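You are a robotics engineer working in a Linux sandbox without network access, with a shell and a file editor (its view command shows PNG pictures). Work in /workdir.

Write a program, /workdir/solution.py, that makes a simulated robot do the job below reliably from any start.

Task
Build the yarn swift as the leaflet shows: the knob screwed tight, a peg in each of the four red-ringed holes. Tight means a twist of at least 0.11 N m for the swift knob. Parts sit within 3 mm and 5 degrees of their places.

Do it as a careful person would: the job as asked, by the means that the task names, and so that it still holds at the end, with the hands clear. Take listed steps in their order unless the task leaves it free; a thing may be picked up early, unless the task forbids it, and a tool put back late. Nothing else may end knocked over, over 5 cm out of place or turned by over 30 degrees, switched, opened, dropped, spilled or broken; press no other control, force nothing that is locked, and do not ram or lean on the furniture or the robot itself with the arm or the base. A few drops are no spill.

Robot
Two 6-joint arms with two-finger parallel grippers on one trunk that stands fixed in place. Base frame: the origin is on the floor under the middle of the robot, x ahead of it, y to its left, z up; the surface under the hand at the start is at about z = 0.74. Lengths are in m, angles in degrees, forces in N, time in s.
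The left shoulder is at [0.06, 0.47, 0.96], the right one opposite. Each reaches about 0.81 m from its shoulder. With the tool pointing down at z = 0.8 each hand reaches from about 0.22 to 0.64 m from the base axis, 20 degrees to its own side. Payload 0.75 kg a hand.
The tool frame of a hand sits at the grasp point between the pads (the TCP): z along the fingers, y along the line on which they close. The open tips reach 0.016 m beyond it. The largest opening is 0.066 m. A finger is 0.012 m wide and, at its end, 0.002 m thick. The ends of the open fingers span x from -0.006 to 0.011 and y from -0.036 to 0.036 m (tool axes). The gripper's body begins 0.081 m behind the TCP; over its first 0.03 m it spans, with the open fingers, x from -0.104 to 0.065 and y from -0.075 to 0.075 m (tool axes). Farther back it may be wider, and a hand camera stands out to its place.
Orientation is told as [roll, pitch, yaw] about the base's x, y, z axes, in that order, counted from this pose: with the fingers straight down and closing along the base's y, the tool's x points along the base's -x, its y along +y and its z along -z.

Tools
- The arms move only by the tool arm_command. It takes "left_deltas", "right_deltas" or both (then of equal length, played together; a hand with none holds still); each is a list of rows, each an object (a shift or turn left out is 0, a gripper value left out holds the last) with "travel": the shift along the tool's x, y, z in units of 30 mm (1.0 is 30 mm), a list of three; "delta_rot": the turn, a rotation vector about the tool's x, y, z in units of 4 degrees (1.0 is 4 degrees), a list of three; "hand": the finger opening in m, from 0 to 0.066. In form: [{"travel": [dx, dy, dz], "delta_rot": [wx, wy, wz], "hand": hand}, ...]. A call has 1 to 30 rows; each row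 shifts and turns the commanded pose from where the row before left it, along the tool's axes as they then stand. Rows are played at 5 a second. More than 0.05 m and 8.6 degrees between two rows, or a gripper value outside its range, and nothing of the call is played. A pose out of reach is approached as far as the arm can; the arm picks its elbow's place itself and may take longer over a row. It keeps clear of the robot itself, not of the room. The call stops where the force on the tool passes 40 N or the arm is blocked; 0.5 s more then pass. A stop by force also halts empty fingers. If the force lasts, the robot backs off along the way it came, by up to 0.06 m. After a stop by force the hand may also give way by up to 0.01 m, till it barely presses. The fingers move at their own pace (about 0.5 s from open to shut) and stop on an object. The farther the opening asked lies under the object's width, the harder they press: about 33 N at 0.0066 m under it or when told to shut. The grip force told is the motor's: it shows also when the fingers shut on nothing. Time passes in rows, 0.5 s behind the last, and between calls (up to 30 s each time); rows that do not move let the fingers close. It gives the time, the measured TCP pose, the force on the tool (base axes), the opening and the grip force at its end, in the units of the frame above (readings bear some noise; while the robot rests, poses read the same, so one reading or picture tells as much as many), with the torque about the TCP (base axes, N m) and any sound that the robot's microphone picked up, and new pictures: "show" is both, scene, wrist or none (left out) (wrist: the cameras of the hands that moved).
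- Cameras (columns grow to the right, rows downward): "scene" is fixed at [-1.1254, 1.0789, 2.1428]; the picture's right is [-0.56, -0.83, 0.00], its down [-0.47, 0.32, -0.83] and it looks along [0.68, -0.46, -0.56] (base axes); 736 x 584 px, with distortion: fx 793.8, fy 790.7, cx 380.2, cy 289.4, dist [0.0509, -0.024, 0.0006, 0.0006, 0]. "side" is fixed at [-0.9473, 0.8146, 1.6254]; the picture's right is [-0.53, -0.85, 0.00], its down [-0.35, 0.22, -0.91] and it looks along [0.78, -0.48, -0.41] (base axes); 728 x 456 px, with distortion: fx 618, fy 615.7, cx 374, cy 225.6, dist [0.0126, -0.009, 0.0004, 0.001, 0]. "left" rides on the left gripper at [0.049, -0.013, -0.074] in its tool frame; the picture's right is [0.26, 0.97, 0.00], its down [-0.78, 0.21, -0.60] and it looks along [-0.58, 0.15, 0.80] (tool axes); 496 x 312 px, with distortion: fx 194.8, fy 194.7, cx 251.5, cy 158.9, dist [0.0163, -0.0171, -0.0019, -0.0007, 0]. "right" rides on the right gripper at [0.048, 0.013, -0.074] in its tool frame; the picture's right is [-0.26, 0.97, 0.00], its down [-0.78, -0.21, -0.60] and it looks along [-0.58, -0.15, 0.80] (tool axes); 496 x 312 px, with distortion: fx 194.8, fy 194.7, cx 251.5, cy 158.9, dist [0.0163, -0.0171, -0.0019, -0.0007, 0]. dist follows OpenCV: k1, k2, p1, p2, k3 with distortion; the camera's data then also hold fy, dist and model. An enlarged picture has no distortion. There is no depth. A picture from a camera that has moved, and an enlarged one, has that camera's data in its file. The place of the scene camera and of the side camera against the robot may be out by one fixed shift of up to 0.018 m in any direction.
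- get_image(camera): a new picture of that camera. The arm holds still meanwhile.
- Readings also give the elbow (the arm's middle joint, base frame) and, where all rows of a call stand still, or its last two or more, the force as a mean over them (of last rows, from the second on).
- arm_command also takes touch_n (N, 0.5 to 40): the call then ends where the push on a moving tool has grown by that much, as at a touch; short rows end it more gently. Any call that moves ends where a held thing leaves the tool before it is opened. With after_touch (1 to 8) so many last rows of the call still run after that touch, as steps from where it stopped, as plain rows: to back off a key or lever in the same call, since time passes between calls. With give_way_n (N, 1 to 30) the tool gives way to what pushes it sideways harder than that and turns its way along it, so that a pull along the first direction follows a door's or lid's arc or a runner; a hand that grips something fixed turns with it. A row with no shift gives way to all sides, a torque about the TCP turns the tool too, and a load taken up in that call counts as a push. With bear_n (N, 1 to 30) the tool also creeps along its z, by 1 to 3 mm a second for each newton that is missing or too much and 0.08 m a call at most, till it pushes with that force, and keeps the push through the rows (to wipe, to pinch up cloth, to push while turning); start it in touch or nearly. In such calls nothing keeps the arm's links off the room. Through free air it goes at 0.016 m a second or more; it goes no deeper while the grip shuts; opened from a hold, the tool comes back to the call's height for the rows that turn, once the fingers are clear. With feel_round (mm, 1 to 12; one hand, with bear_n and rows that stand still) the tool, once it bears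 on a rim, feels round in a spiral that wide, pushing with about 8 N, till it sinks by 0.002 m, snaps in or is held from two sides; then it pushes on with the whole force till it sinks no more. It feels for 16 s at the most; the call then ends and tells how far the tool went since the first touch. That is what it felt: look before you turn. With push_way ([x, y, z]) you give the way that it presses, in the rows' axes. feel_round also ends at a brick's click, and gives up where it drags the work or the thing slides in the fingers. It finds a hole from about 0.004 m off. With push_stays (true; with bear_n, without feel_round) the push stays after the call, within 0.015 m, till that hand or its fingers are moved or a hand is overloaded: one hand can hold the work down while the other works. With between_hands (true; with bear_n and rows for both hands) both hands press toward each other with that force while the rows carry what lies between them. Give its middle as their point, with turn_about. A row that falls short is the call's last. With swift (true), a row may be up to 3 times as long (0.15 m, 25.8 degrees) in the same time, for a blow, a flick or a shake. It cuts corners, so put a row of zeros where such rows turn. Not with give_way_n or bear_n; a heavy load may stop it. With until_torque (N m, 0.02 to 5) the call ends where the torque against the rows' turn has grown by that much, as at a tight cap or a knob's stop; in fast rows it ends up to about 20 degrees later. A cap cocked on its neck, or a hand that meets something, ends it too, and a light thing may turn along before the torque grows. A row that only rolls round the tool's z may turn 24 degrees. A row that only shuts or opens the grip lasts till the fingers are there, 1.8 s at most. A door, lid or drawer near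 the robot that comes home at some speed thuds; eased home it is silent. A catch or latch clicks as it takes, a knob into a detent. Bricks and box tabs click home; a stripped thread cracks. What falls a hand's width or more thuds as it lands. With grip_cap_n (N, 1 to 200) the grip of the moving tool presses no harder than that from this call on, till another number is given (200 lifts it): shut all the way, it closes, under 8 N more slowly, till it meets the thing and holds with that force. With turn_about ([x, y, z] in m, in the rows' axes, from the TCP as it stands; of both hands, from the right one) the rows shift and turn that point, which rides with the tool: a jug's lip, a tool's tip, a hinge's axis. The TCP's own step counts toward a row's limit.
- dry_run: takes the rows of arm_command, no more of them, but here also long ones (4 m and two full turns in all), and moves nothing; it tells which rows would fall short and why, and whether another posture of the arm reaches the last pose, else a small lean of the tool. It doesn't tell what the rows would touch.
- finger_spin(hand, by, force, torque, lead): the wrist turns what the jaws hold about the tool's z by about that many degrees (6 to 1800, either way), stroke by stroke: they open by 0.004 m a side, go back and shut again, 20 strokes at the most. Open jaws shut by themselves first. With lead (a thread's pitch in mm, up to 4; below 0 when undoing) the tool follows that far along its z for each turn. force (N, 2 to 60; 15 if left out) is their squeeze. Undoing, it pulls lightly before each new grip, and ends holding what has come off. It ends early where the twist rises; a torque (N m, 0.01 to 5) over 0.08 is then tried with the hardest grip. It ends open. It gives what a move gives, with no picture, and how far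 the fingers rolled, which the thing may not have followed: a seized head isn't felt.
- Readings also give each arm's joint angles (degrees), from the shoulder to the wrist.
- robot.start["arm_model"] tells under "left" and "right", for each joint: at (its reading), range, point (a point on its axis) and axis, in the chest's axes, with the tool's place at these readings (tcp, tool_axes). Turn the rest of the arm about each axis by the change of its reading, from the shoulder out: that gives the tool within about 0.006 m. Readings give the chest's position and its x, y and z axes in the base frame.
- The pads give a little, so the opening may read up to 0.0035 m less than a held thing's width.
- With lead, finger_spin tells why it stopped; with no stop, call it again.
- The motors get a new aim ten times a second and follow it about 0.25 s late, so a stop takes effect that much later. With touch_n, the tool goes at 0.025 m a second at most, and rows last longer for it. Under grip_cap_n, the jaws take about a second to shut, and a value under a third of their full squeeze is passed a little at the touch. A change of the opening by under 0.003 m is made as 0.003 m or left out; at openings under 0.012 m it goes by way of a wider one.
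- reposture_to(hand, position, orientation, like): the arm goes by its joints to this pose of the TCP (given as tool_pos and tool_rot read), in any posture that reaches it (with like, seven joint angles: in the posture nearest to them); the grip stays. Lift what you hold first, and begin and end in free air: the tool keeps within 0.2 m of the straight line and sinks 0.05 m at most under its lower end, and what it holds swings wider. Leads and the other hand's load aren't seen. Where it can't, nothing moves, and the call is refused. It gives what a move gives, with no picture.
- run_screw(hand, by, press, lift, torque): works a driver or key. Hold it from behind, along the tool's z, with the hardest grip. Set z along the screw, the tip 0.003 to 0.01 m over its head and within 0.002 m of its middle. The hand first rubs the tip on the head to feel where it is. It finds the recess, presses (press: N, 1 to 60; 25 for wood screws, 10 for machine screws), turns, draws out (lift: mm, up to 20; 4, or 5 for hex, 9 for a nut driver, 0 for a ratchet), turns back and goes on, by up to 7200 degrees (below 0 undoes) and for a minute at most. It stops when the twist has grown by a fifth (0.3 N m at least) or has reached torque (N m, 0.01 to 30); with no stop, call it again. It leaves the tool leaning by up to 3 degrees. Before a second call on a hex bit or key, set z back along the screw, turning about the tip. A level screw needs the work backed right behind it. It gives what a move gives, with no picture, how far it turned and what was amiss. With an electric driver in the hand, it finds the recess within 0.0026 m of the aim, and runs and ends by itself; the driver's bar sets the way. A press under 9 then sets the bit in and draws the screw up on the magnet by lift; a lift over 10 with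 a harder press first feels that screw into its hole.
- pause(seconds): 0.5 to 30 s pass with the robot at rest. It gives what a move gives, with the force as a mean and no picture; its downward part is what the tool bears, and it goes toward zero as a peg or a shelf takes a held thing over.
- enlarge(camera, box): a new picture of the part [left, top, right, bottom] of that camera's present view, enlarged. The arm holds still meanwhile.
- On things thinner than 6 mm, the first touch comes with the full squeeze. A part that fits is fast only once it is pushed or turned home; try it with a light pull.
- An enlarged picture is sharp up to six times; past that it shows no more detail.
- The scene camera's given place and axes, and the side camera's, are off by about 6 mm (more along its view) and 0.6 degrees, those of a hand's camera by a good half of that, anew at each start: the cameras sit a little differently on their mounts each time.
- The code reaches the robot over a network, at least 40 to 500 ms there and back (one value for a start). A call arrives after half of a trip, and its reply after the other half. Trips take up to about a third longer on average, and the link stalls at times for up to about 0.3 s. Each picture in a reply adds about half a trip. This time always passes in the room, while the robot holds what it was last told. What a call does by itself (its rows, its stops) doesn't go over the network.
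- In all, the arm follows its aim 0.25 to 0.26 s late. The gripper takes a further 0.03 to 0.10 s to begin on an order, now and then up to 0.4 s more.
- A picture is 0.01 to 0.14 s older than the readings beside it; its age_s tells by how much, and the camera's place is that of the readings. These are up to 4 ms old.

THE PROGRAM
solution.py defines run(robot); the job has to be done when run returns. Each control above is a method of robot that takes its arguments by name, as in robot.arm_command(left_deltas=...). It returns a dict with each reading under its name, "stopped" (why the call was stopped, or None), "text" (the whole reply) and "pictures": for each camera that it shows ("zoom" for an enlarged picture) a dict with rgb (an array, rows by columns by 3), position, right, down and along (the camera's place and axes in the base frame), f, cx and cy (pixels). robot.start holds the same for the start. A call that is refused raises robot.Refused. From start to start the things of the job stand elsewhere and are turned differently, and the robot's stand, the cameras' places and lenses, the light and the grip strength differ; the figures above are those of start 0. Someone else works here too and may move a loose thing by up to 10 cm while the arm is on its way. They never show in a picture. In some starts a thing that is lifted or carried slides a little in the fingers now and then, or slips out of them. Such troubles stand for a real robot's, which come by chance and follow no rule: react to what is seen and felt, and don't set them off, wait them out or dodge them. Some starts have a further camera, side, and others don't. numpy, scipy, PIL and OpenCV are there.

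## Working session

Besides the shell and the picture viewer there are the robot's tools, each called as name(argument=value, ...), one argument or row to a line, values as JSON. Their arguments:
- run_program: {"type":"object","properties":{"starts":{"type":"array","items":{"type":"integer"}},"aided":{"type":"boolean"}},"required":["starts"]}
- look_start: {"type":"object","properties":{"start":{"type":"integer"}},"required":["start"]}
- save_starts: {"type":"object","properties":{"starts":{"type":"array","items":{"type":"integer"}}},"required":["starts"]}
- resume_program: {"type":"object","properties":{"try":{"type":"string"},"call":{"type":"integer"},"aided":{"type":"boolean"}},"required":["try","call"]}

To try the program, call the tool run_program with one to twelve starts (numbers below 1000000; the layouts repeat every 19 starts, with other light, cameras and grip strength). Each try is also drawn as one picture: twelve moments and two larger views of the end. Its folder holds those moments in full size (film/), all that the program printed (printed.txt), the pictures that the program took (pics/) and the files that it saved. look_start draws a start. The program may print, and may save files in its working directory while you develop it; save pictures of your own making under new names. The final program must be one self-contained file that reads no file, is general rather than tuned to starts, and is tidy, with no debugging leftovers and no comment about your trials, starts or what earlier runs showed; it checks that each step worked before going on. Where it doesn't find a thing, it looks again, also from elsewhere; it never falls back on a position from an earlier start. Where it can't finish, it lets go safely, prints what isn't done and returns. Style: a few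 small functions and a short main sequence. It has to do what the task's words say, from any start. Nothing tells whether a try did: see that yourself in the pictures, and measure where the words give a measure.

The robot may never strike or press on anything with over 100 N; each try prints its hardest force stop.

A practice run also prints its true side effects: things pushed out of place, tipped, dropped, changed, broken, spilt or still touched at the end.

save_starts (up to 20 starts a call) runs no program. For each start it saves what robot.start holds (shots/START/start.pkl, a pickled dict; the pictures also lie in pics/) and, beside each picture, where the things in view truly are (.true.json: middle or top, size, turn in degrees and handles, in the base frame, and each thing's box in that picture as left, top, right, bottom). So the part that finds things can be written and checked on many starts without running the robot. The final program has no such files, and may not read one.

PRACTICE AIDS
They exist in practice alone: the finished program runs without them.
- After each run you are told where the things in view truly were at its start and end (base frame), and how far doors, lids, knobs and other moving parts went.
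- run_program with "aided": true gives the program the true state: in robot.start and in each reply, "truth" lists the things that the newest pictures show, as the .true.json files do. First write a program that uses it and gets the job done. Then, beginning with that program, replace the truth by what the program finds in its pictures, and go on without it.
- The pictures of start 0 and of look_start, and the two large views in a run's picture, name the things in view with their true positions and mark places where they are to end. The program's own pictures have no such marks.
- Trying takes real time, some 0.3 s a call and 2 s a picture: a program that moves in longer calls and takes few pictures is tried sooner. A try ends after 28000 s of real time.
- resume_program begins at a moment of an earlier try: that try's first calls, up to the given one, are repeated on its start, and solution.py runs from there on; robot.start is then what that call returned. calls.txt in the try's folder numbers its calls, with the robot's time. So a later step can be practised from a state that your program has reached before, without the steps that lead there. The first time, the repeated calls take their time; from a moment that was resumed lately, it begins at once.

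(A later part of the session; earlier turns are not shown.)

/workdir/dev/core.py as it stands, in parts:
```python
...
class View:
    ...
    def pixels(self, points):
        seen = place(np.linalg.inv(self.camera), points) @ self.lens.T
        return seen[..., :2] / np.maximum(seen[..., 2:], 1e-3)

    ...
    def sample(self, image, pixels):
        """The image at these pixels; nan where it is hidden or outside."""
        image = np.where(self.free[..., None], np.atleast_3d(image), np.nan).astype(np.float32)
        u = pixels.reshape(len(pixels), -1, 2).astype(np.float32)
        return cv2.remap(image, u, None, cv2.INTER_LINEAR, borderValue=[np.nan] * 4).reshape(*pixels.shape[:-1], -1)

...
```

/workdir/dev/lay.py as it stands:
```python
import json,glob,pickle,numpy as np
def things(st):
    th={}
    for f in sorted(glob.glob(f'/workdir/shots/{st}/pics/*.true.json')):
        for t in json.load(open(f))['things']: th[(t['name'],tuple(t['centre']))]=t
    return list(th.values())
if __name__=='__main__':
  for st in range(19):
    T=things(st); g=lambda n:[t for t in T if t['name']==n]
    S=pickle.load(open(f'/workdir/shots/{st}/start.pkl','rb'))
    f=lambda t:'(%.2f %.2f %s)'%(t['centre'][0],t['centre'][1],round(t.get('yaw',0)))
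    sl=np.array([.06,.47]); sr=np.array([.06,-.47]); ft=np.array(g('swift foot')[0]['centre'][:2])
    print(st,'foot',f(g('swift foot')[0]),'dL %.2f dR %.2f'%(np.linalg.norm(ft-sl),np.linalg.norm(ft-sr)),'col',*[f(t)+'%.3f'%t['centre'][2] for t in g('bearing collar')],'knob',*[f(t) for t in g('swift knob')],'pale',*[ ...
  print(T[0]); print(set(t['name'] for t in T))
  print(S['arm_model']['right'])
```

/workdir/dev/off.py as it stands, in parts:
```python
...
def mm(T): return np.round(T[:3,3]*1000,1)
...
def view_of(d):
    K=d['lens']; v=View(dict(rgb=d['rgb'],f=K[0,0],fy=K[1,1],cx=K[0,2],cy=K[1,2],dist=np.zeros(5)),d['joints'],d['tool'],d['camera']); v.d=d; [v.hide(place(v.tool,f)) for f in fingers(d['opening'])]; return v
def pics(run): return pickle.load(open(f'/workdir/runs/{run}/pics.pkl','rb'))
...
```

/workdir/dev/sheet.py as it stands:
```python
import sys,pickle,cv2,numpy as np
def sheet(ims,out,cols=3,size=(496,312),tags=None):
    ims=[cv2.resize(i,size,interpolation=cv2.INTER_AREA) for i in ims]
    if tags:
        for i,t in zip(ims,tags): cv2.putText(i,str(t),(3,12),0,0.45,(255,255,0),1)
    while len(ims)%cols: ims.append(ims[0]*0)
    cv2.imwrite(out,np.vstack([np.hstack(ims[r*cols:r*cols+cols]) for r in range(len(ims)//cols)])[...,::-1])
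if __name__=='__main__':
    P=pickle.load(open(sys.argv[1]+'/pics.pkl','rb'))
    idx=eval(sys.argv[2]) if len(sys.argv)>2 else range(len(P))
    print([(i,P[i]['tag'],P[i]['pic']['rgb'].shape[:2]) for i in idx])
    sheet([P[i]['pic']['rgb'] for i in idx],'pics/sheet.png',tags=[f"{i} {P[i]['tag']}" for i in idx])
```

```bash
cd /workdir; cat > /tmp/f.py <<'E'
exec(open('/workdir/dev/off.py').read())
for st in (0,2,16):
    P=pics(f'008_start{st}'); rays=[]
    for i,p in enumerate(P):
        if p['side']!='right': continue
        v=view_of(p); g=v.rgb.astype(float); w=(g[...,0]-g[...,2])/(g.sum(2)+30)
        # boundary: scan planes x=const at z=.78
        xs=np.arange(0.10,0.26,0.001); best=[]
        for y in np.arange(-0.35,0.05,0.02):
            U=v.pixels(np.c_[xs,np.full_like(xs,y),np.full_like(xs,0.78)]); s=v.sample(w,U[:,None])[:,0,0]
            d=s[3:]-s[:-3]
            if np.isfinite(d).sum()>40 and np.nanmax(d)>0.06: best.append(xs[np.nanargmax(d)]+0.0015)
        if len(best)>3: print(st,i,mm(v.camera),len(best),np.round(np.percentile(best,[25,50,75]),4))
E
timeout 500 python3 /tmp/f.py
```

```text
16 42 [ 241.  -321.7 1092.5] 4 [0.23 0.25 0.25]
```

```bash
cd /workdir; ls; ls dev runs; wc -l dev/*.py
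```

```text
dev
pics
runs
shots
solution.py
start0
dev:
an1.py
an10.py
an2.py
an3.py
an4.py
an5.py
an6.py
an7.py
an8.py
an9.py
build.sh
core.py
fits006.pkl
head0.py
head1.py
kin.py
lay.py
mock.py
mock2.py
off.py
sheet.py
show.py
tools.py
vis0.py
watchdog.py
x1.py
x2.py

runs:
002_start10
002_start8
003_start8
004_start8
005_start8
006_start10
006_start13
006_start7
006_start8
007_start1
007_start8
008_start0
008_start16
008_start2
008_start7
009_start14
009_start5
009_start9
010_start14
010_start9
011_start8
    9 dev/an1.py
   11 dev/an10.py
   19 dev/an2.py
   35 dev/an3.py
   52 dev/an4.py
   29 dev/an5.py
   12 dev/an6.py
   32 dev/an7.py
   10 dev/an8.py
   24 dev/an9.py
  368 dev/core.py
   41 dev/head0.py
   85 dev/head1.py
   29 dev/kin.py
   15 dev/lay.py
   33 dev/mock.py
   14 dev/mock2.py
   23 dev/off.py
   12 dev/sheet.py
    5 dev/show.py
   22 dev/tools.py
   60 dev/vis0.py
    5 dev/watchdog.py
   70 dev/x1.py
   16 dev/x2.py
 1031 total
```

```bash
cd /workdir; cat dev/core.py
```

```text
"""Builds the yarn swift: collar, pale arm, dark arm, knob, four pegs."""
import cv2
import numpy as np
from scipy.optimize import least_squares

BENCH = 0.74
DEG = np.pi / 180
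OPEN = 0.066
REACH = 0.578           # shoulder to wrist, a little short of a straight arm
HAND = 0.2              # wrist to grasp point
JOINTS = [0, 1, 3, 4, 5, 6]


class Trouble(Exception):
    """A step could not be done."""


# ---------------------------------------------------------------- geometry

def frame(pos=(0, 0, 0), turn=(0, 0, 0)):
    T = np.eye(4)
    T[:3, :3], T[:3, 3] = cv2.Rodrigues(np.array(turn, float))[0], pos
    return T


def upright(pos=(0, 0, 0), yaw=0.0):
    return frame(pos, (0, 0, yaw))


def pointing(pos, yaw, lean=0.0):
    """Tool pose with the fingers down, leaning towards the direction `yaw`."""
    return upright(pos, yaw) @ frame(turn=(0, -lean, 0)) @ np.diag([-1., 1, -1, 1])


def between(A, B):
    """Shift and rotation vector that take pose A to pose B, in A's axes."""
    D = np.linalg.inv(A) @ B
    sine = (D[[2, 0, 1], [1, 2, 0]] - D[[1, 2, 0], [2, 0, 1]]) / 2
    angle = np.arctan2(np.linalg.norm(sine), (np.trace(D) - 2) / 2)
    return np.r_[D[:3, 3], sine / np.sinc(angle / np.pi)]


def place(T, points):
    return np.asarray(points) @ T[..., :3, :3].swapaxes(-1, -2) + T[..., None, :3, 3]


def unit(v):
    return v / (np.linalg.norm(v, axis=-1, keepdims=True) + 1e-12)


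def heading(T):
    return np.arctan2(-T[0, 1], T[1, 1])


def wrap(angle, period=2 * np.pi):
    return (angle + period / 2) % period - period / 2


def raised(T, height):
    return frame((0, 0, height)) @ T


# ------------------------------------------------------------------ vision

def ring(radius, z, x=0.0, count=48):
    a = np.arange(count) * 2 * np.pi / count
    return np.c_[x + radius * np.cos(a), radius * np.sin(a), np.full(count, z)]


def block(length, width, height, edge):
    """Corner points of a bar with broken edges that stands on z = 0."""
    half = np.array([length, width, height]) / 2
    signs = np.array([(x, y, z) for x in (-1, 1) for y in (-1, 1) for z in (-1, 1)])
    return np.vstack([signs * (half - edge * (1 - np.eye(3)[i])) for i in range(3)]) + (0, 0, half[2])


def ramp(value, zero, one):
    return np.clip((value - zero) / (one - zero), 0, 1)


class Shape:
    """A part as the camera sees it: its colour, convex solids and holes."""

    def __init__(self, name, tint, solids, holes=()):
        self.name, self.tint, self.solids, self.holes = name, tint, solids, holes

    def outline(self, eye, step):
        """Points on the edges seen from `eye`, and the way into the material at each."""
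        loops = [hole[::-1] for hole in self.holes]
        for solid in self.solids:
            flat = (solid - eye)[:, :2] / (eye[2] - solid[:, 2:])
            loops.append(solid[cv2.convexHull(flat.astype(np.float32), returnPoints=False)[:, 0]])
        points, ways = [], []
        for loop in loops:
            sides = np.roll(loop, -1, 0) - loop
            marks = np.r_[0, np.cumsum(np.linalg.norm(sides, axis=1))]
            at = np.arange(step / 2, marks[-1], step)
            i = np.searchsorted(marks, at) - 1
            points.append(loop[i] + unit(sides[i]) * (at - marks[i])[:, None])
            ways.append(unit(np.cross(eye - points[-1], sides[i])))
        return np.vstack(points), np.vstack(ways)


def brown(light, red, blue):
    return ramp(red, 0.0, 0.08) * ramp(light, -0.1, -0.35) * ramp(light, -1.9, -1.5)


def wooden(light, red, blue):
    return ramp(blue, 0.25, 0.1) * ramp(red, 0.12, 0.05) * ramp(light, -1.0, -0.6)


def white(light, red, blue):
    return ramp(blue, 0.1, 0.22) * ramp(light, -0.25, 0.05)


def black(light, red, blue):
    return ramp(light, -0.6, -1.0) * ramp(red, 0.05, -0.05)


def turned(*profile):
    return np.vstack([ring(radius, z) for radius, z in profile])


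def slat(name, tint, hub):
    holes = [ring(0.005, 0.016, side * x) for side in (-1, 1) for x in (0.11, 0.15, 0.19)]
    holes += [ring(0.0105, 0.016, side * 0.15) for side in (-1, 1)]
    return Shape(name, tint, [block(0.44, 0.028, 0.016, 0.0006)], holes + [ring(0.0049, hub)])


FOOT = Shape('foot', brown, [block(0.28, 0.04, 0.018, 0.0012), block(0.04, 0.28, 0.018, 0.0012)])
COLLAR = Shape('collar', white, [turned((0.018, 0), (0.018, 0.02)), ring(0.018, 0.02)], [ring(0.0049, 0.02)])
PALE = slat('pale arm', wooden, 0.008)
DARK = slat('dark arm', brown, 0.016)
KNOB = Shape('knob', black, [turned((0.0154, 0), (0.0154, 0.02), (0.0137, 0.022))])
PEG = Shape('peg', wooden, [turned((0.008, 0.014), (0.008, 0.082)), turned((0.009, 0.094), (0.009, 0.1), (0.004, 0.106))])


def fingers(opening):
    """Two convex solids that enclose the fingers, in the tool's frame."""
    finger = np.array([(-0.003, 0, 0.018), (0.008, 0, 0.018), (0.008, 0.002, 0.018), (0.016, 0.05, -0.042),
                       (0.021, 0.008, -0.06), (-0.03, 0.008, -0.06), (-0.03, 0.09, -0.06)])
    return [(finger + (0, opening / 2, 0)) * (1, side, 1) for side in (-1, 1)]


def camera_pose(picture):
    T = frame(picture['position'])
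    T[:3, :3] = np.array([picture['right'], picture['down'], picture['along']]).T
    return T


class View:
    """An undistorted hand-camera picture, with the camera's and the tool's pose."""

    def __init__(self, picture, joints, tool, camera):
        self.joints, self.tool, self.camera = joints, tool, camera
        self.lens = np.array([[picture['f'], 0, picture['cx']],
                              [0, picture.get('fy', picture['f']), picture['cy']], [0, 0, 1]])
        self.rgb = cv2.undistort(picture['rgb'], self.lens, np.array(picture.get('dist', np.zeros(5))))
        self.free = np.ones(self.rgb.shape[:2], np.uint8)

    def tint(self, shape):
        """How far each pixel has the shape's colour, judged against the bench."""
        hsv = cv2.cvtColor(self.rgb, cv2.COLOR_RGB2HSV)
        bench = np.median(self.rgb[(hsv[..., 1] > 50) & (hsv[..., 2] > 70)], axis=0)
        r, g, b = np.moveaxis(np.log((cv2.GaussianBlur(self.rgb, (0, 0), 0.8) + 2.0) / bench), 2, 0)
        return shape.tint(g, r - g, b - g)

    def pixels(self, points):
        seen = place(np.linalg.inv(self.camera), points) @ self.lens.T
        return seen[..., :2] / np.maximum(seen[..., 2:], 1e-3)

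    def hide(self, points):
        """Leaves out the part of the picture that a convex solid covers."""
        ahead = place(np.linalg.inv(self.camera), points)[:, 2] > 0.005
        if ahead.any():
            hull = cv2.convexHull(self.pixels(points[ahead]).astype(np.int32))
            cv2.fillConvexPoly(self.free, hull, 0)

    def sample(self, image, pixels):
        """The image at these pixels; nan where it is hidden or outside."""
        image = np.where(self.free[..., None], np.atleast_3d(image), np.nan).astype(np.float32)
        u = pixels.reshape(len(pixels), -1, 2).astype(np.float32)
        return cv2.remap(image, u, None, cv2.INTER_LINEAR, borderValue=[np.nan] * 4).reshape(*pixels.shape[:-1], -1)

    def eye(self, T):
        return (np.linalg.inv(T) @ self.camera)[:3, 3]

    def search(self, shape, poses, shifts, step, by_colour=True):
        """Of all `poses` moved by all `shifts`, the one whose outline stands out best, and its score (0 to 1)."""
        image, best = self.tint(shape) if by_colour else np.log(self.rgb + 10.0), (-1.0, None)
        for T in poses:
            points, ways = shape.outline(self.eye(T), 2 * step)
            inner, outer = (self.sample(image, self.pixels(place(T, points + side * step * ways) + shifts[:, None]))
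                            for side in (1, -1))
            contrast = (inner - outer)[..., 0] if by_colour else np.tanh(4 * np.linalg.norm(inner - outer, axis=2))
            scores = np.nan_to_num(contrast).mean(axis=1)
            if scores.max() > best[0]:
                best = (scores.max(), frame(shifts[scores.argmax()]) @ T)
        return best

    def edges(self, shape, T, window, tint=None):
        """Outline points that have an edge within `window` pixels: point, edge pixel, edge normal."""
        eye = self.eye(T)
        points, ways = shape.outline(eye, 1.5 * np.linalg.norm(eye) / self.lens[0, 0])
        at = self.pixels(place(T, points))
        along = unit(self.pixels(place(T, points + 1e-4 * np.cross(ways, eye - points))) - at)
        normal = along[:, ::-1] * (1, -1)
        normal *= np.sign(((self.pixels(place(T, points + 1e-4 * ways)) - at) * normal).sum(1))[:, None]
        steps = np.arange(-window - 3, window + 3.1, 0.5)
        grid = at[:, None, None] + steps[:, None, None] * normal[:, None, None] + [[-1], [0], [1]] * along[:, None, None]
        colour = np.log(self.sample(self.rgb, grid).mean(axis=2) + 10)
        slope = np.nan_to_num(np.linalg.norm(colour[:, 4:-8] - colour[:, 8:-4], axis=2))
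        before, here, after = slope[:, :-2], slope[:, 1:-1], slope[:, 2:]
        strength = here * (here >= before) * (here > after) * (before * after > 0)
        if tint is not None:
            inside = self.sample(tint, grid).mean(axis=(2, 3))
            strength *= (inside[:, 13:-1] * (1 - inside[:, 1:-13]) > 0.3)
        found = (strength.max(axis=1) > 0.06) & np.isfinite(colour[:, len(steps) // 2, 0])
        pick = np.arange(len(at)), (strength * np.exp(-(steps[7:-7] / window) ** 2)).argmax(axis=1)
        offset = steps[7:][pick[1]] + 0.25 * (before - after)[pick] / np.minimum((before - 2 * here + after)[pick], -1e-6)
        return points[found], (at + offset[:, None] * normal)[found], normal[found]

    def fit(self, shape, start, slack, windows=(6, 4, 3, 2, 2), by_colour=False):
        """Pulls the outline onto the picture's edges; `slack` is how far `start` may be out, along and about its axes.

        Returns the pose and the share of the outline in view that lies on an edge."""
        x, slack, tint = np.zeros(6), np.array(slack, float), self.tint(shape) if by_colour else None

        def misses(x):
            return ((self.pixels(place(start @ frame(x[:3], x[3:]), points)) - pixels) * normal).sum(axis=1)

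        for window in windows:
            points, pixels, normal = self.edges(shape, start @ frame(x[:3], x[3:]), window, tint)
            for _ in range(4):
                miss = misses(x)
                slopes = np.array([misses(x + 1e-6 * e) - miss for e in np.eye(6)]) / 1e-6
                weighted = slopes / (1 + (4 * miss / window) ** 2)
                x -= np.linalg.solve(weighted @ slopes.T + np.diag(slack ** -2), weighted @ miss + x / slack ** 2)
        T = start @ frame(x[:3], x[3:])
        outline = shape.outline(self.eye(T), 1.5 * np.linalg.norm(self.eye(T)) / self.lens[0, 0])[0]
        in_view = np.isfinite(self.sample(self.free, self.pixels(place(T, outline)))).sum()
        return T, (np.abs(misses(x)) < 0.6).sum() / max(in_view, len(outline) / 5)


# -------------------------------------------------------------------- arms

class Arm:
    """One arm. Poses are true ones: the readings corrected by the calibrated joint offsets."""

    def __init__(self, robot, side):
        self.robot, self.side, self.sign = robot, side, 1 if side == 'right' else -1
        model, chest = robot.start['arm_model'][side], np.array(robot.start['chest position'])
        self.zero = np.radians(model['at'])[JOINTS]
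        self.points, self.axes = np.array(model['point'])[JOINTS] + chest, unit(np.array(model['axis'])[JOINTS])
        self.home = frame(model['tcp'] + chest, cv2.Rodrigues(np.array(model['tool_axes']).T)[0][:, 0])
        self.shoulder = self.points[1]
        self.offsets, self.sightings = np.zeros(6), []
        self.reply, self.aim = robot.start, None
        self.told_mount = np.linalg.inv(self.reading()) @ camera_pose(robot.start['pictures'][side])
        self.mount = self.told_mount

    def forward(self, q):
        """Tool pose at the joint angles q, and its derivative in the tool's axes."""
        T, axes, points = np.eye(4), [], []
        for axis, point, angle in zip(self.axes, self.points, q - self.zero):
            axes.append(T[:3, :3] @ axis)
            points.append(T[:3, :3] @ point + T[:3, 3])
            T = T @ frame(point, axis * angle) @ frame(-point)
        T = T @ self.home
        return T, np.c_[np.cross(axes, T[:3, 3] - points) @ T[:3, :3], axes @ T[:3, :3]].T

    def inverse(self, T):
        bearing = self.bearing(T[:3, 3] - HAND * T[:3, 2])
        q = np.array([self.sign * bearing, 0.5, 1.3, 0, 1.3, wrap(self.sign * (bearing - heading(T)))])
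        for _ in range(30):
            here, slopes = self.forward(q)
            miss = between(here, T)
            if np.abs(miss).max() < 1e-7:
                return q
            q = q + np.clip(np.linalg.solve(slopes, miss), -0.4, 0.4)
        raise Trouble(f'the {self.side} arm cannot reach {np.round(T[:3, 3], 2)}')

    def bearing(self, point):
        return np.arctan2(point[1] - self.shoulder[1], point[0] - self.shoulder[0])

    def reaches(self, T):
        return np.linalg.norm(T[:3, 3] - HAND * T[:3, 2] - self.shoulder) < REACH

    def reading(self):
        roll, pitch, yaw = np.radians(self.reply[self.side + '_tool_rot'])
        return (upright(self.reply[self.side + '_tool_pos'], yaw) @ frame(turn=(0, pitch, 0))
                @ frame(turn=(roll, 0, 0)) @ pointing((0, 0, 0), 0))

    def pose(self):
        return self.forward(self.inverse(self.reading()) + self.offsets)[0]

    def opening(self):
        return self.reply[self.side + '_opening']

    def park(self):
        """Goes to the arm's own side, and sets the commanded pose anew."""
        pos = [0.3, -0.55 * self.sign, 1.02]
        self.aim, like = self.inverse(pointing(pos, 0)), np.zeros(7)
        like[JOINTS] = np.degrees(self.aim)
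        self.reply = self.robot.reposture_to(hand=self.side, position=pos, orientation=[0, 0, 0], like=like.tolist())

    def play(self, path, hand=None):
        """Commands the joint angles in `path`, one row each, and lets the arm come to rest."""
        poses = [self.forward(q)[0] for q in [self.aim, *path]]
        steps = [between(a, b) for a, b in zip(poses, poses[1:])] + [np.zeros(6)] * 2
        rows = [{'travel': (s[:3] / 0.03).tolist(), 'delta_rot': (s[3:] / (4 * DEG)).tolist()} for s in steps]
        if hand is not None:
            rows[0]['hand'] = hand
        for i in range(0, len(rows), 30):
            self.reply = self.robot.arm_command(**{self.side + '_deltas': rows[i:i + 30]})
        self.aim = [self.aim, *path][-1]

    def go(self, *goals, step=0.025, hand=None):
        """Moves through the goals on straight lines, `step` metres a row."""
        path = [self.aim]
        for goal in goals:
            q0, q1 = path[-1], self.inverse(goal) - self.offsets
            p0, p1 = self.forward(q0)[0][:3, 3], self.forward(q1)[0][:3, 3]
            turn = np.abs(q1 - q0)[[0, 3, 4, 5]].sum()
            count = int(max(np.linalg.norm(p1 - p0), 0.2 * turn) / step) + 1
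            for share in np.arange(1, count + 1) / count:
                T = self.forward(q0 + share * (q1 - q0))[0]
                T[:3, 3] = p0 + share * (p1 - p0)
                path.append(self.inverse(T))
        self.play(path[1:], hand)

    def look(self):
        picture = self.robot.get_image(camera=self.side)['pictures'][self.side]
        q = self.inverse(camera_pose(picture) @ np.linalg.inv(self.told_mount))
        tool = self.forward(q + self.offsets)[0]
        view = View(picture, q, tool, tool @ self.mount)
        for finger in fingers(self.opening()):
            view.hide(place(tool, finger))
        return view

    def look_at(self, point, distance, swing=0.0, lean=0.0):
        """Brings `point` into the free upper part of the picture, leaning further where it must, and looks."""
        sight = distance * unit(np.array([-0.3, -0.1 * self.sign, 0.95])) + self.mount[:3, 3]
        for extra in np.arange(0, 50, 3) * DEG:
            T = pointing(point, self.bearing(point), lean + extra) @ upright(yaw=swing) @ frame(-sight)
            if self.reaches(T):
                break
        self.go(T)
        return self.look()

    def calibrate(self):
        """Finds the joint offsets and the camera's mount that explain all sightings of the foot."""
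        def unpack(x):
            return x[:6], self.told_mount @ frame(x[6:9], x[9:12]), upright((x[12], x[13], BENCH), x[14])

        def misses(x):
            offsets, mount, foot = unpack(x)
            each = [between(foot, self.forward(q + offsets)[0] @ mount @ seen) for q, seen in self.sightings]
            return np.r_[(np.array(each) / [5e-4, 5e-4, 1e-3, 0.008, 0.008, 0.004]).ravel(),
                         x[:12] / ([0.04] * 3 + [0.07] * 3 + [0.005] * 3 + [0.008] * 3),
                         between(told, self.forward(first + offsets)[0])[:3] / 0.005]

        first, seen = self.sightings[0]
        told = self.forward(first)[0]
        foot = told @ self.told_mount @ seen
        solved = least_squares(misses, np.r_[np.zeros(12), foot[:2, 3], heading(foot)], loss='soft_l1', x_scale=0.01)
        self.offsets, self.mount, foot = unpack(solved.x)
        return foot, solved
```

```bash
cd /workdir; for f in dev/tools.py dev/x1.py dev/build.sh dev/mock2.py dev/off.py dev/show.py dev/watchdog.py; do echo "#### $f"; cat $f; done
```

```text
#### dev/tools.py


# ---- dev only
import pickle, time
np.set_printoptions(precision=2, suppress=True, linewidth=220)
LOG = open('log.txt', 'w'); PICS = []; REC = []
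def log(*a): print(*a, file=LOG, flush=True)
def dump(): pickle.dump(PICS, open('pics.pkl', 'wb')); pickle.dump(REC, open('rec.pkl', 'wb'))
def mm(T): return np.round(T[:3, 3] * 1000, 1)
def desc(T): return f'{mm(T)} yaw {heading(T) / DEG:.1f} tilt {np.degrees(T[:2, 2] * np.sign(T[2, 2])).round(1)}'
TAG = ['']
_look = Arm.look
def look(self):
    v = _look(self); PICS.append(dict(tag=TAG[0], side=self.side, rgb=v.rgb.astype(np.uint8), lens=v.lens, joints=v.joints, tool=v.tool, camera=v.camera, opening=self.opening(), mount=self.mount, offsets=self.offsets)); return v
Arm.look = look
_play = Arm.play
def play(self, path, *a, **k):
    _play(self, path, *a, **k); r = self.reply; s = self.side; cmd = self.forward(self.aim + self.offsets)[0]; T = self.pose(); dq = np.degrees(self.aim - self.inverse(self.reading()))
    REC.append(dict(side=s, aim=self.aim, q=self.inverse(self.reading()), t=r['t'], force=r[s + '_force'], tag=TAG[0], jr=np.array(r[s + '_joint angles'])[JOINTS], T=T, cmd=cmd))
    log('  ', s[0], r['t'], 'at', desc(T), 'lag', np.round((T - cmd)[:3, 3] * 1000, 1), dq.round(1), 'F', r[s + '_force'], 'open', r[s + '_opening'], r['stopped'] or '', 'SHORT' if 'out of reach' in r['text'] else '')
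Arm.play = play
def truth(robot, name): return [t for t in robot.start.get('truth', []) if t['name'] == name]
#### dev/x1.py
LOOSE = [0.02] * 3 + [0.1] * 3
def sight_foot(arm, view, near, span, step, yaws):
    score, T = view.search(FOOT, near, span, step, yaws)
    T, count = view.fit(FOOT, T, LOOSE, (12, 8, 6, 4, 3, 2, 2))
    log('foot', round(score, 2), count, desc(T))
    if score > 0.25 and count > 120:
        arm.sightings.append((view.joints, np.linalg.inv(view.camera) @ T))
        return True
def survey(arm, near):
    arm.sightings = []; TAG[0] = 'foot'
    if not sight_foot(arm, arm.look_at(near[:3, 3], 0.34), near, 0.18, 0.012, np.arange(0, 90, 5) * DEG): raise Trouble('no foot')
    foot, sol = arm.calibrate()
    for distance, swing, lean in ((0.26, 0, 0), (0.2, 60, 0), (0.28, 90, 15), (0.19, 0, 0), (0.2, -60, 0), (0.28, -90, 15), (0.3, -30, 25), (0.19, 20, 28)):
        sight_foot(arm, arm.look_at(foot[:3, 3], distance, swing * DEG, lean * DEG), foot, 0.04, 0.008, np.arange(-9, 10, 3) * DEG)
        foot, sol = arm.calibrate()
    log('CAL', arm.side, desc(foot), np.degrees(arm.offsets), sol.x[6:9] * 1000, np.degrees(sol.x[9:12]), round(sol.cost, 1))
    return foot
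def lean_to(arm, pos, yaw, least=0):
    for lean in np.arange(least, 45, 3) * DEG:
        T = pointing(pos, yaw, lean)
        if arm.reaches(raised(T, 0.05)): break
    return T
def slide(arm, foot, goal):
    TAG[0] = 'slide'
    foot = min((foot @ upright(yaw=k * 90 * DEG) for k in range(4)), key=lambda T: abs(wrap(heading(T) - arm.bearing(foot[:3, 3]))))
    goal = goal @ upright(yaw=heading(foot) + wrap(heading(goal) - heading(foot), 90 * DEG) - heading(goal))
    grip = np.linalg.inv(foot) @ lean_to(arm, place(foot, [-0.1, 0, 0.023])[0], heading(foot))
    arm.go(raised(foot @ grip, 0.09), hand=OPEN); arm.look()
    arm.go(foot @ grip, step=0.01); arm.look()
    arm.play([], hand=0.0); arm.look()
    arm.go(goal @ grip, step=0.008); arm.look()
    arm.play([], hand=OPEN)
    arm.go(raised(goal @ grip, 0.1))
def tpose(t): return upright((*t['centre'][:2], t['foot_top_z'][0]), t.get('yaw', 0) * DEG)
def run(robot):
    try: work(robot)
    finally: dump()
def work(robot):
    L, R = Arm(robot, 'left'), Arm(robot, 'right')
    R.park(); L.park()
    foot = survey(L, upright((0.46, 0.05, BENCH)))
    W = upright((0.41, -0.01, BENCH), 45 * DEG)
    slide(L, foot, W)
    foot = survey(L, W)
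    for name in ('pale swift arm', 'dark swift arm'):
        S = tpose(truth(robot, name)[0]); S = S @ upright(yaw=wrap(heading(S), np.pi) - heading(S)); TAG[0] = name[:4]
        if name[0] == 'p': L.go(raised(L.pose(), 0.05)); L.look_at(np.array([0.48, 0.38, BENCH]), 0.36)
        L.look_at(S[:3, 3], 0.25)
        G = lean_to(L, place(S, [0.03, 0, 0.02])[0], heading(S), 15)
        L.go(raised(G, 0.06), hand=0.05); L.look()
        L.go(G, step=0.01); L.look()
        L.play([], hand=0.0); L.look()
        L.go(raised(G, 0.08), step=0.01); L.look()
        L.go(G, step=0.01); L.play([], hand=0.05); L.go(raised(G, 0.1), hand=0.05); L.play([], hand=OPEN)
    L.park()
    foot = survey(R, W)
    TAG[0] = 'scan'
    for x in (0.36, 0.46, 0.56): R.look_at(np.array([x, -0.3, BENCH]), 0.38)
    for name, h in (('bearing collar', 0.022), ('swift knob', 0.023), ('yarn peg', 0.09)):
        S = tpose(truth(robot, name)[0]); TAG[0] = name.split()[1]
        R.look_at(S[:3, 3], 0.3 if h > 0.05 else 0.25)
        G = lean_to(R, S[:3, 3] + [0, 0, h], R.bearing(S[:3, 3]) if h < 0.05 else 0)
        R.go(raised(G, 0.06), hand=0.06 if h < 0.05 else 0.04); R.look()
        R.go(G, step=0.01); R.look()
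        R.play([], hand=0.0); R.look()
        R.go(raised(G, 0.05), step=0.01); R.look()
        if h > 0.05:
            z = robot.enlarge(camera='right', box=[190, 40, 314, 118]); cv2.imwrite('pegzoom.png', z['pictures']['zoom']['rgb'][..., ::-1])
        R.go(G, step=0.01); R.play([], hand=0.05); R.go(raised(G, 0.15)); R.play([], hand=OPEN)
    R.park()
#### dev/build.sh
#!/bin/bash
# build.sh secs file... -> solution.py
cd /workdir; W=$1; shift; (echo "WATCH=$W"; cat dev/watchdog.py; for f in "$@"; do cat dev/$f.py; done) > solution.py
#### dev/mock2.py
"""Runs solution.py against the kinematic stand-in with vision stubbed by the guess."""
import sys; sys.path.insert(0,'/workdir/dev')
from mock import *
os.makedirs('/tmp/mock',exist_ok=True); os.chdir('/tmp/mock')
class Rb(Robot):
    def get_image(s,camera):
        p=dict(s.start['pictures'][camera]); P0,Ra=pose(s.start,camera); P1,Rb_=s.P[camera]; D=Rb_@Ra.T
        p['position']=P1+D@(np.array(p['position'])-P0)
        for k in('right','down','along'): p[k]=D@np.array(p[k])
        return s.reply(pictures={camera:p})
for st in sys.argv[1:]:
    g={}; exec(compile(open('/workdir/solution.py').read(),'solution.py','exec'),g); rb=Rb(int(st)); t=time.time()
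    g['View'].search=lambda s,shape,near,*a,**k:(1.0,near); g['View'].fit=lambda s,shape,T,*a,**k:(T,500)
    g['run'](rb); print(st,'ok',rb.n,'calls',round(time.time()-t,1),'s')
#### dev/off.py
"""offline helpers"""
import sys,pickle,json,glob,os; sys.path.insert(0,'/workdir/dev')
exec(open('/workdir/dev/core.py').read())
from sheet import sheet
from lay import things
np.set_printoptions(precision=2,suppress=True,linewidth=220)
def mm(T): return np.round(T[:3,3]*1000,1)
def desc(T): return f'{mm(T)} yaw {heading(T) / DEG:.1f} tilt {np.degrees(T[:2, 2] * np.sign(T[2, 2])).round(1)}'
def view_of(d):
    K=d['lens']; v=View(dict(rgb=d['rgb'],f=K[0,0],fy=K[1,1],cx=K[0,2],cy=K[1,2],dist=np.zeros(5)),d['joints'],d['tool'],d['camera']); v.d=d; [v.hide(place(v.tool,f)) for f in fingers(d['opening'])]; return v
def pics(run): return pickle.load(open(f'/workdir/runs/{run}/pics.pkl','rb'))
def draw(v,shape,T,scale=2,col=(0,255,0),im=None,step=0.002,found=False):
    if im is None: im=cv2.resize(v.rgb.astype(np.uint8),None,fx=scale,fy=scale,interpolation=cv2.INTER_CUBIC)
    U=v.pixels(place(T,shape.outline((np.linalg.inv(T)@v.camera)[:3,3],step)[0]))
    for us,c in ((U,col),)+(((v.edges(shape,T,2)[1],(255,0,255)),) if found else ()):
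        for u in us:
            if np.abs(u).max()<1500: cv2.circle(im,tuple(np.round(((u+0.5)*scale-0.5)*16).astype(int).tolist()),10,c,-1,cv2.LINE_AA,4)
    return im
def masked(v):
    im=v.rgb.copy(); cs,_=cv2.findContours(v.free,cv2.RETR_LIST,cv2.CHAIN_APPROX_NONE); cv2.drawContours(im,cs,-1,(255,0,0),1); return im
def tpose(t): return upright((*t['centre'][:2],t['foot_top_z'][0]),t.get('yaw',0)*DEG)
def crop(im,u,w,h,scale=2):
    x,y=((np.array(u)+0.5)*scale).astype(int); im=cv2.copyMakeBorder(im,h,h,w,w,0); return im[y+h//2:y+h//2+h,x+w//2:x+w//2+w].copy()
#### dev/show.py
exec(open('/workdir/dev/off.py').read())
P=pics(sys.argv[1])
if len(sys.argv)<3: print([(i,p['tag']) for i,p in enumerate(P)])
else:
    idx=eval(sys.argv[2]); sheet([P[i]['rgb'] for i in idx],'/workdir/pics/sheet.png',tags=[f"{i} {P[i]['tag']}" for i in idx])
#### dev/watchdog.py
import threading as _th, os as _os, signal as _sg
def _alarm(*a): raise SystemExit('watchdog')
try: _sg.signal(_sg.SIGALRM,_alarm); _sg.alarm(WATCH)
except Exception: pass
_t=_th.Timer(WATCH+20,lambda:_os._exit(3)); _t.daemon=True; _t.start()
```

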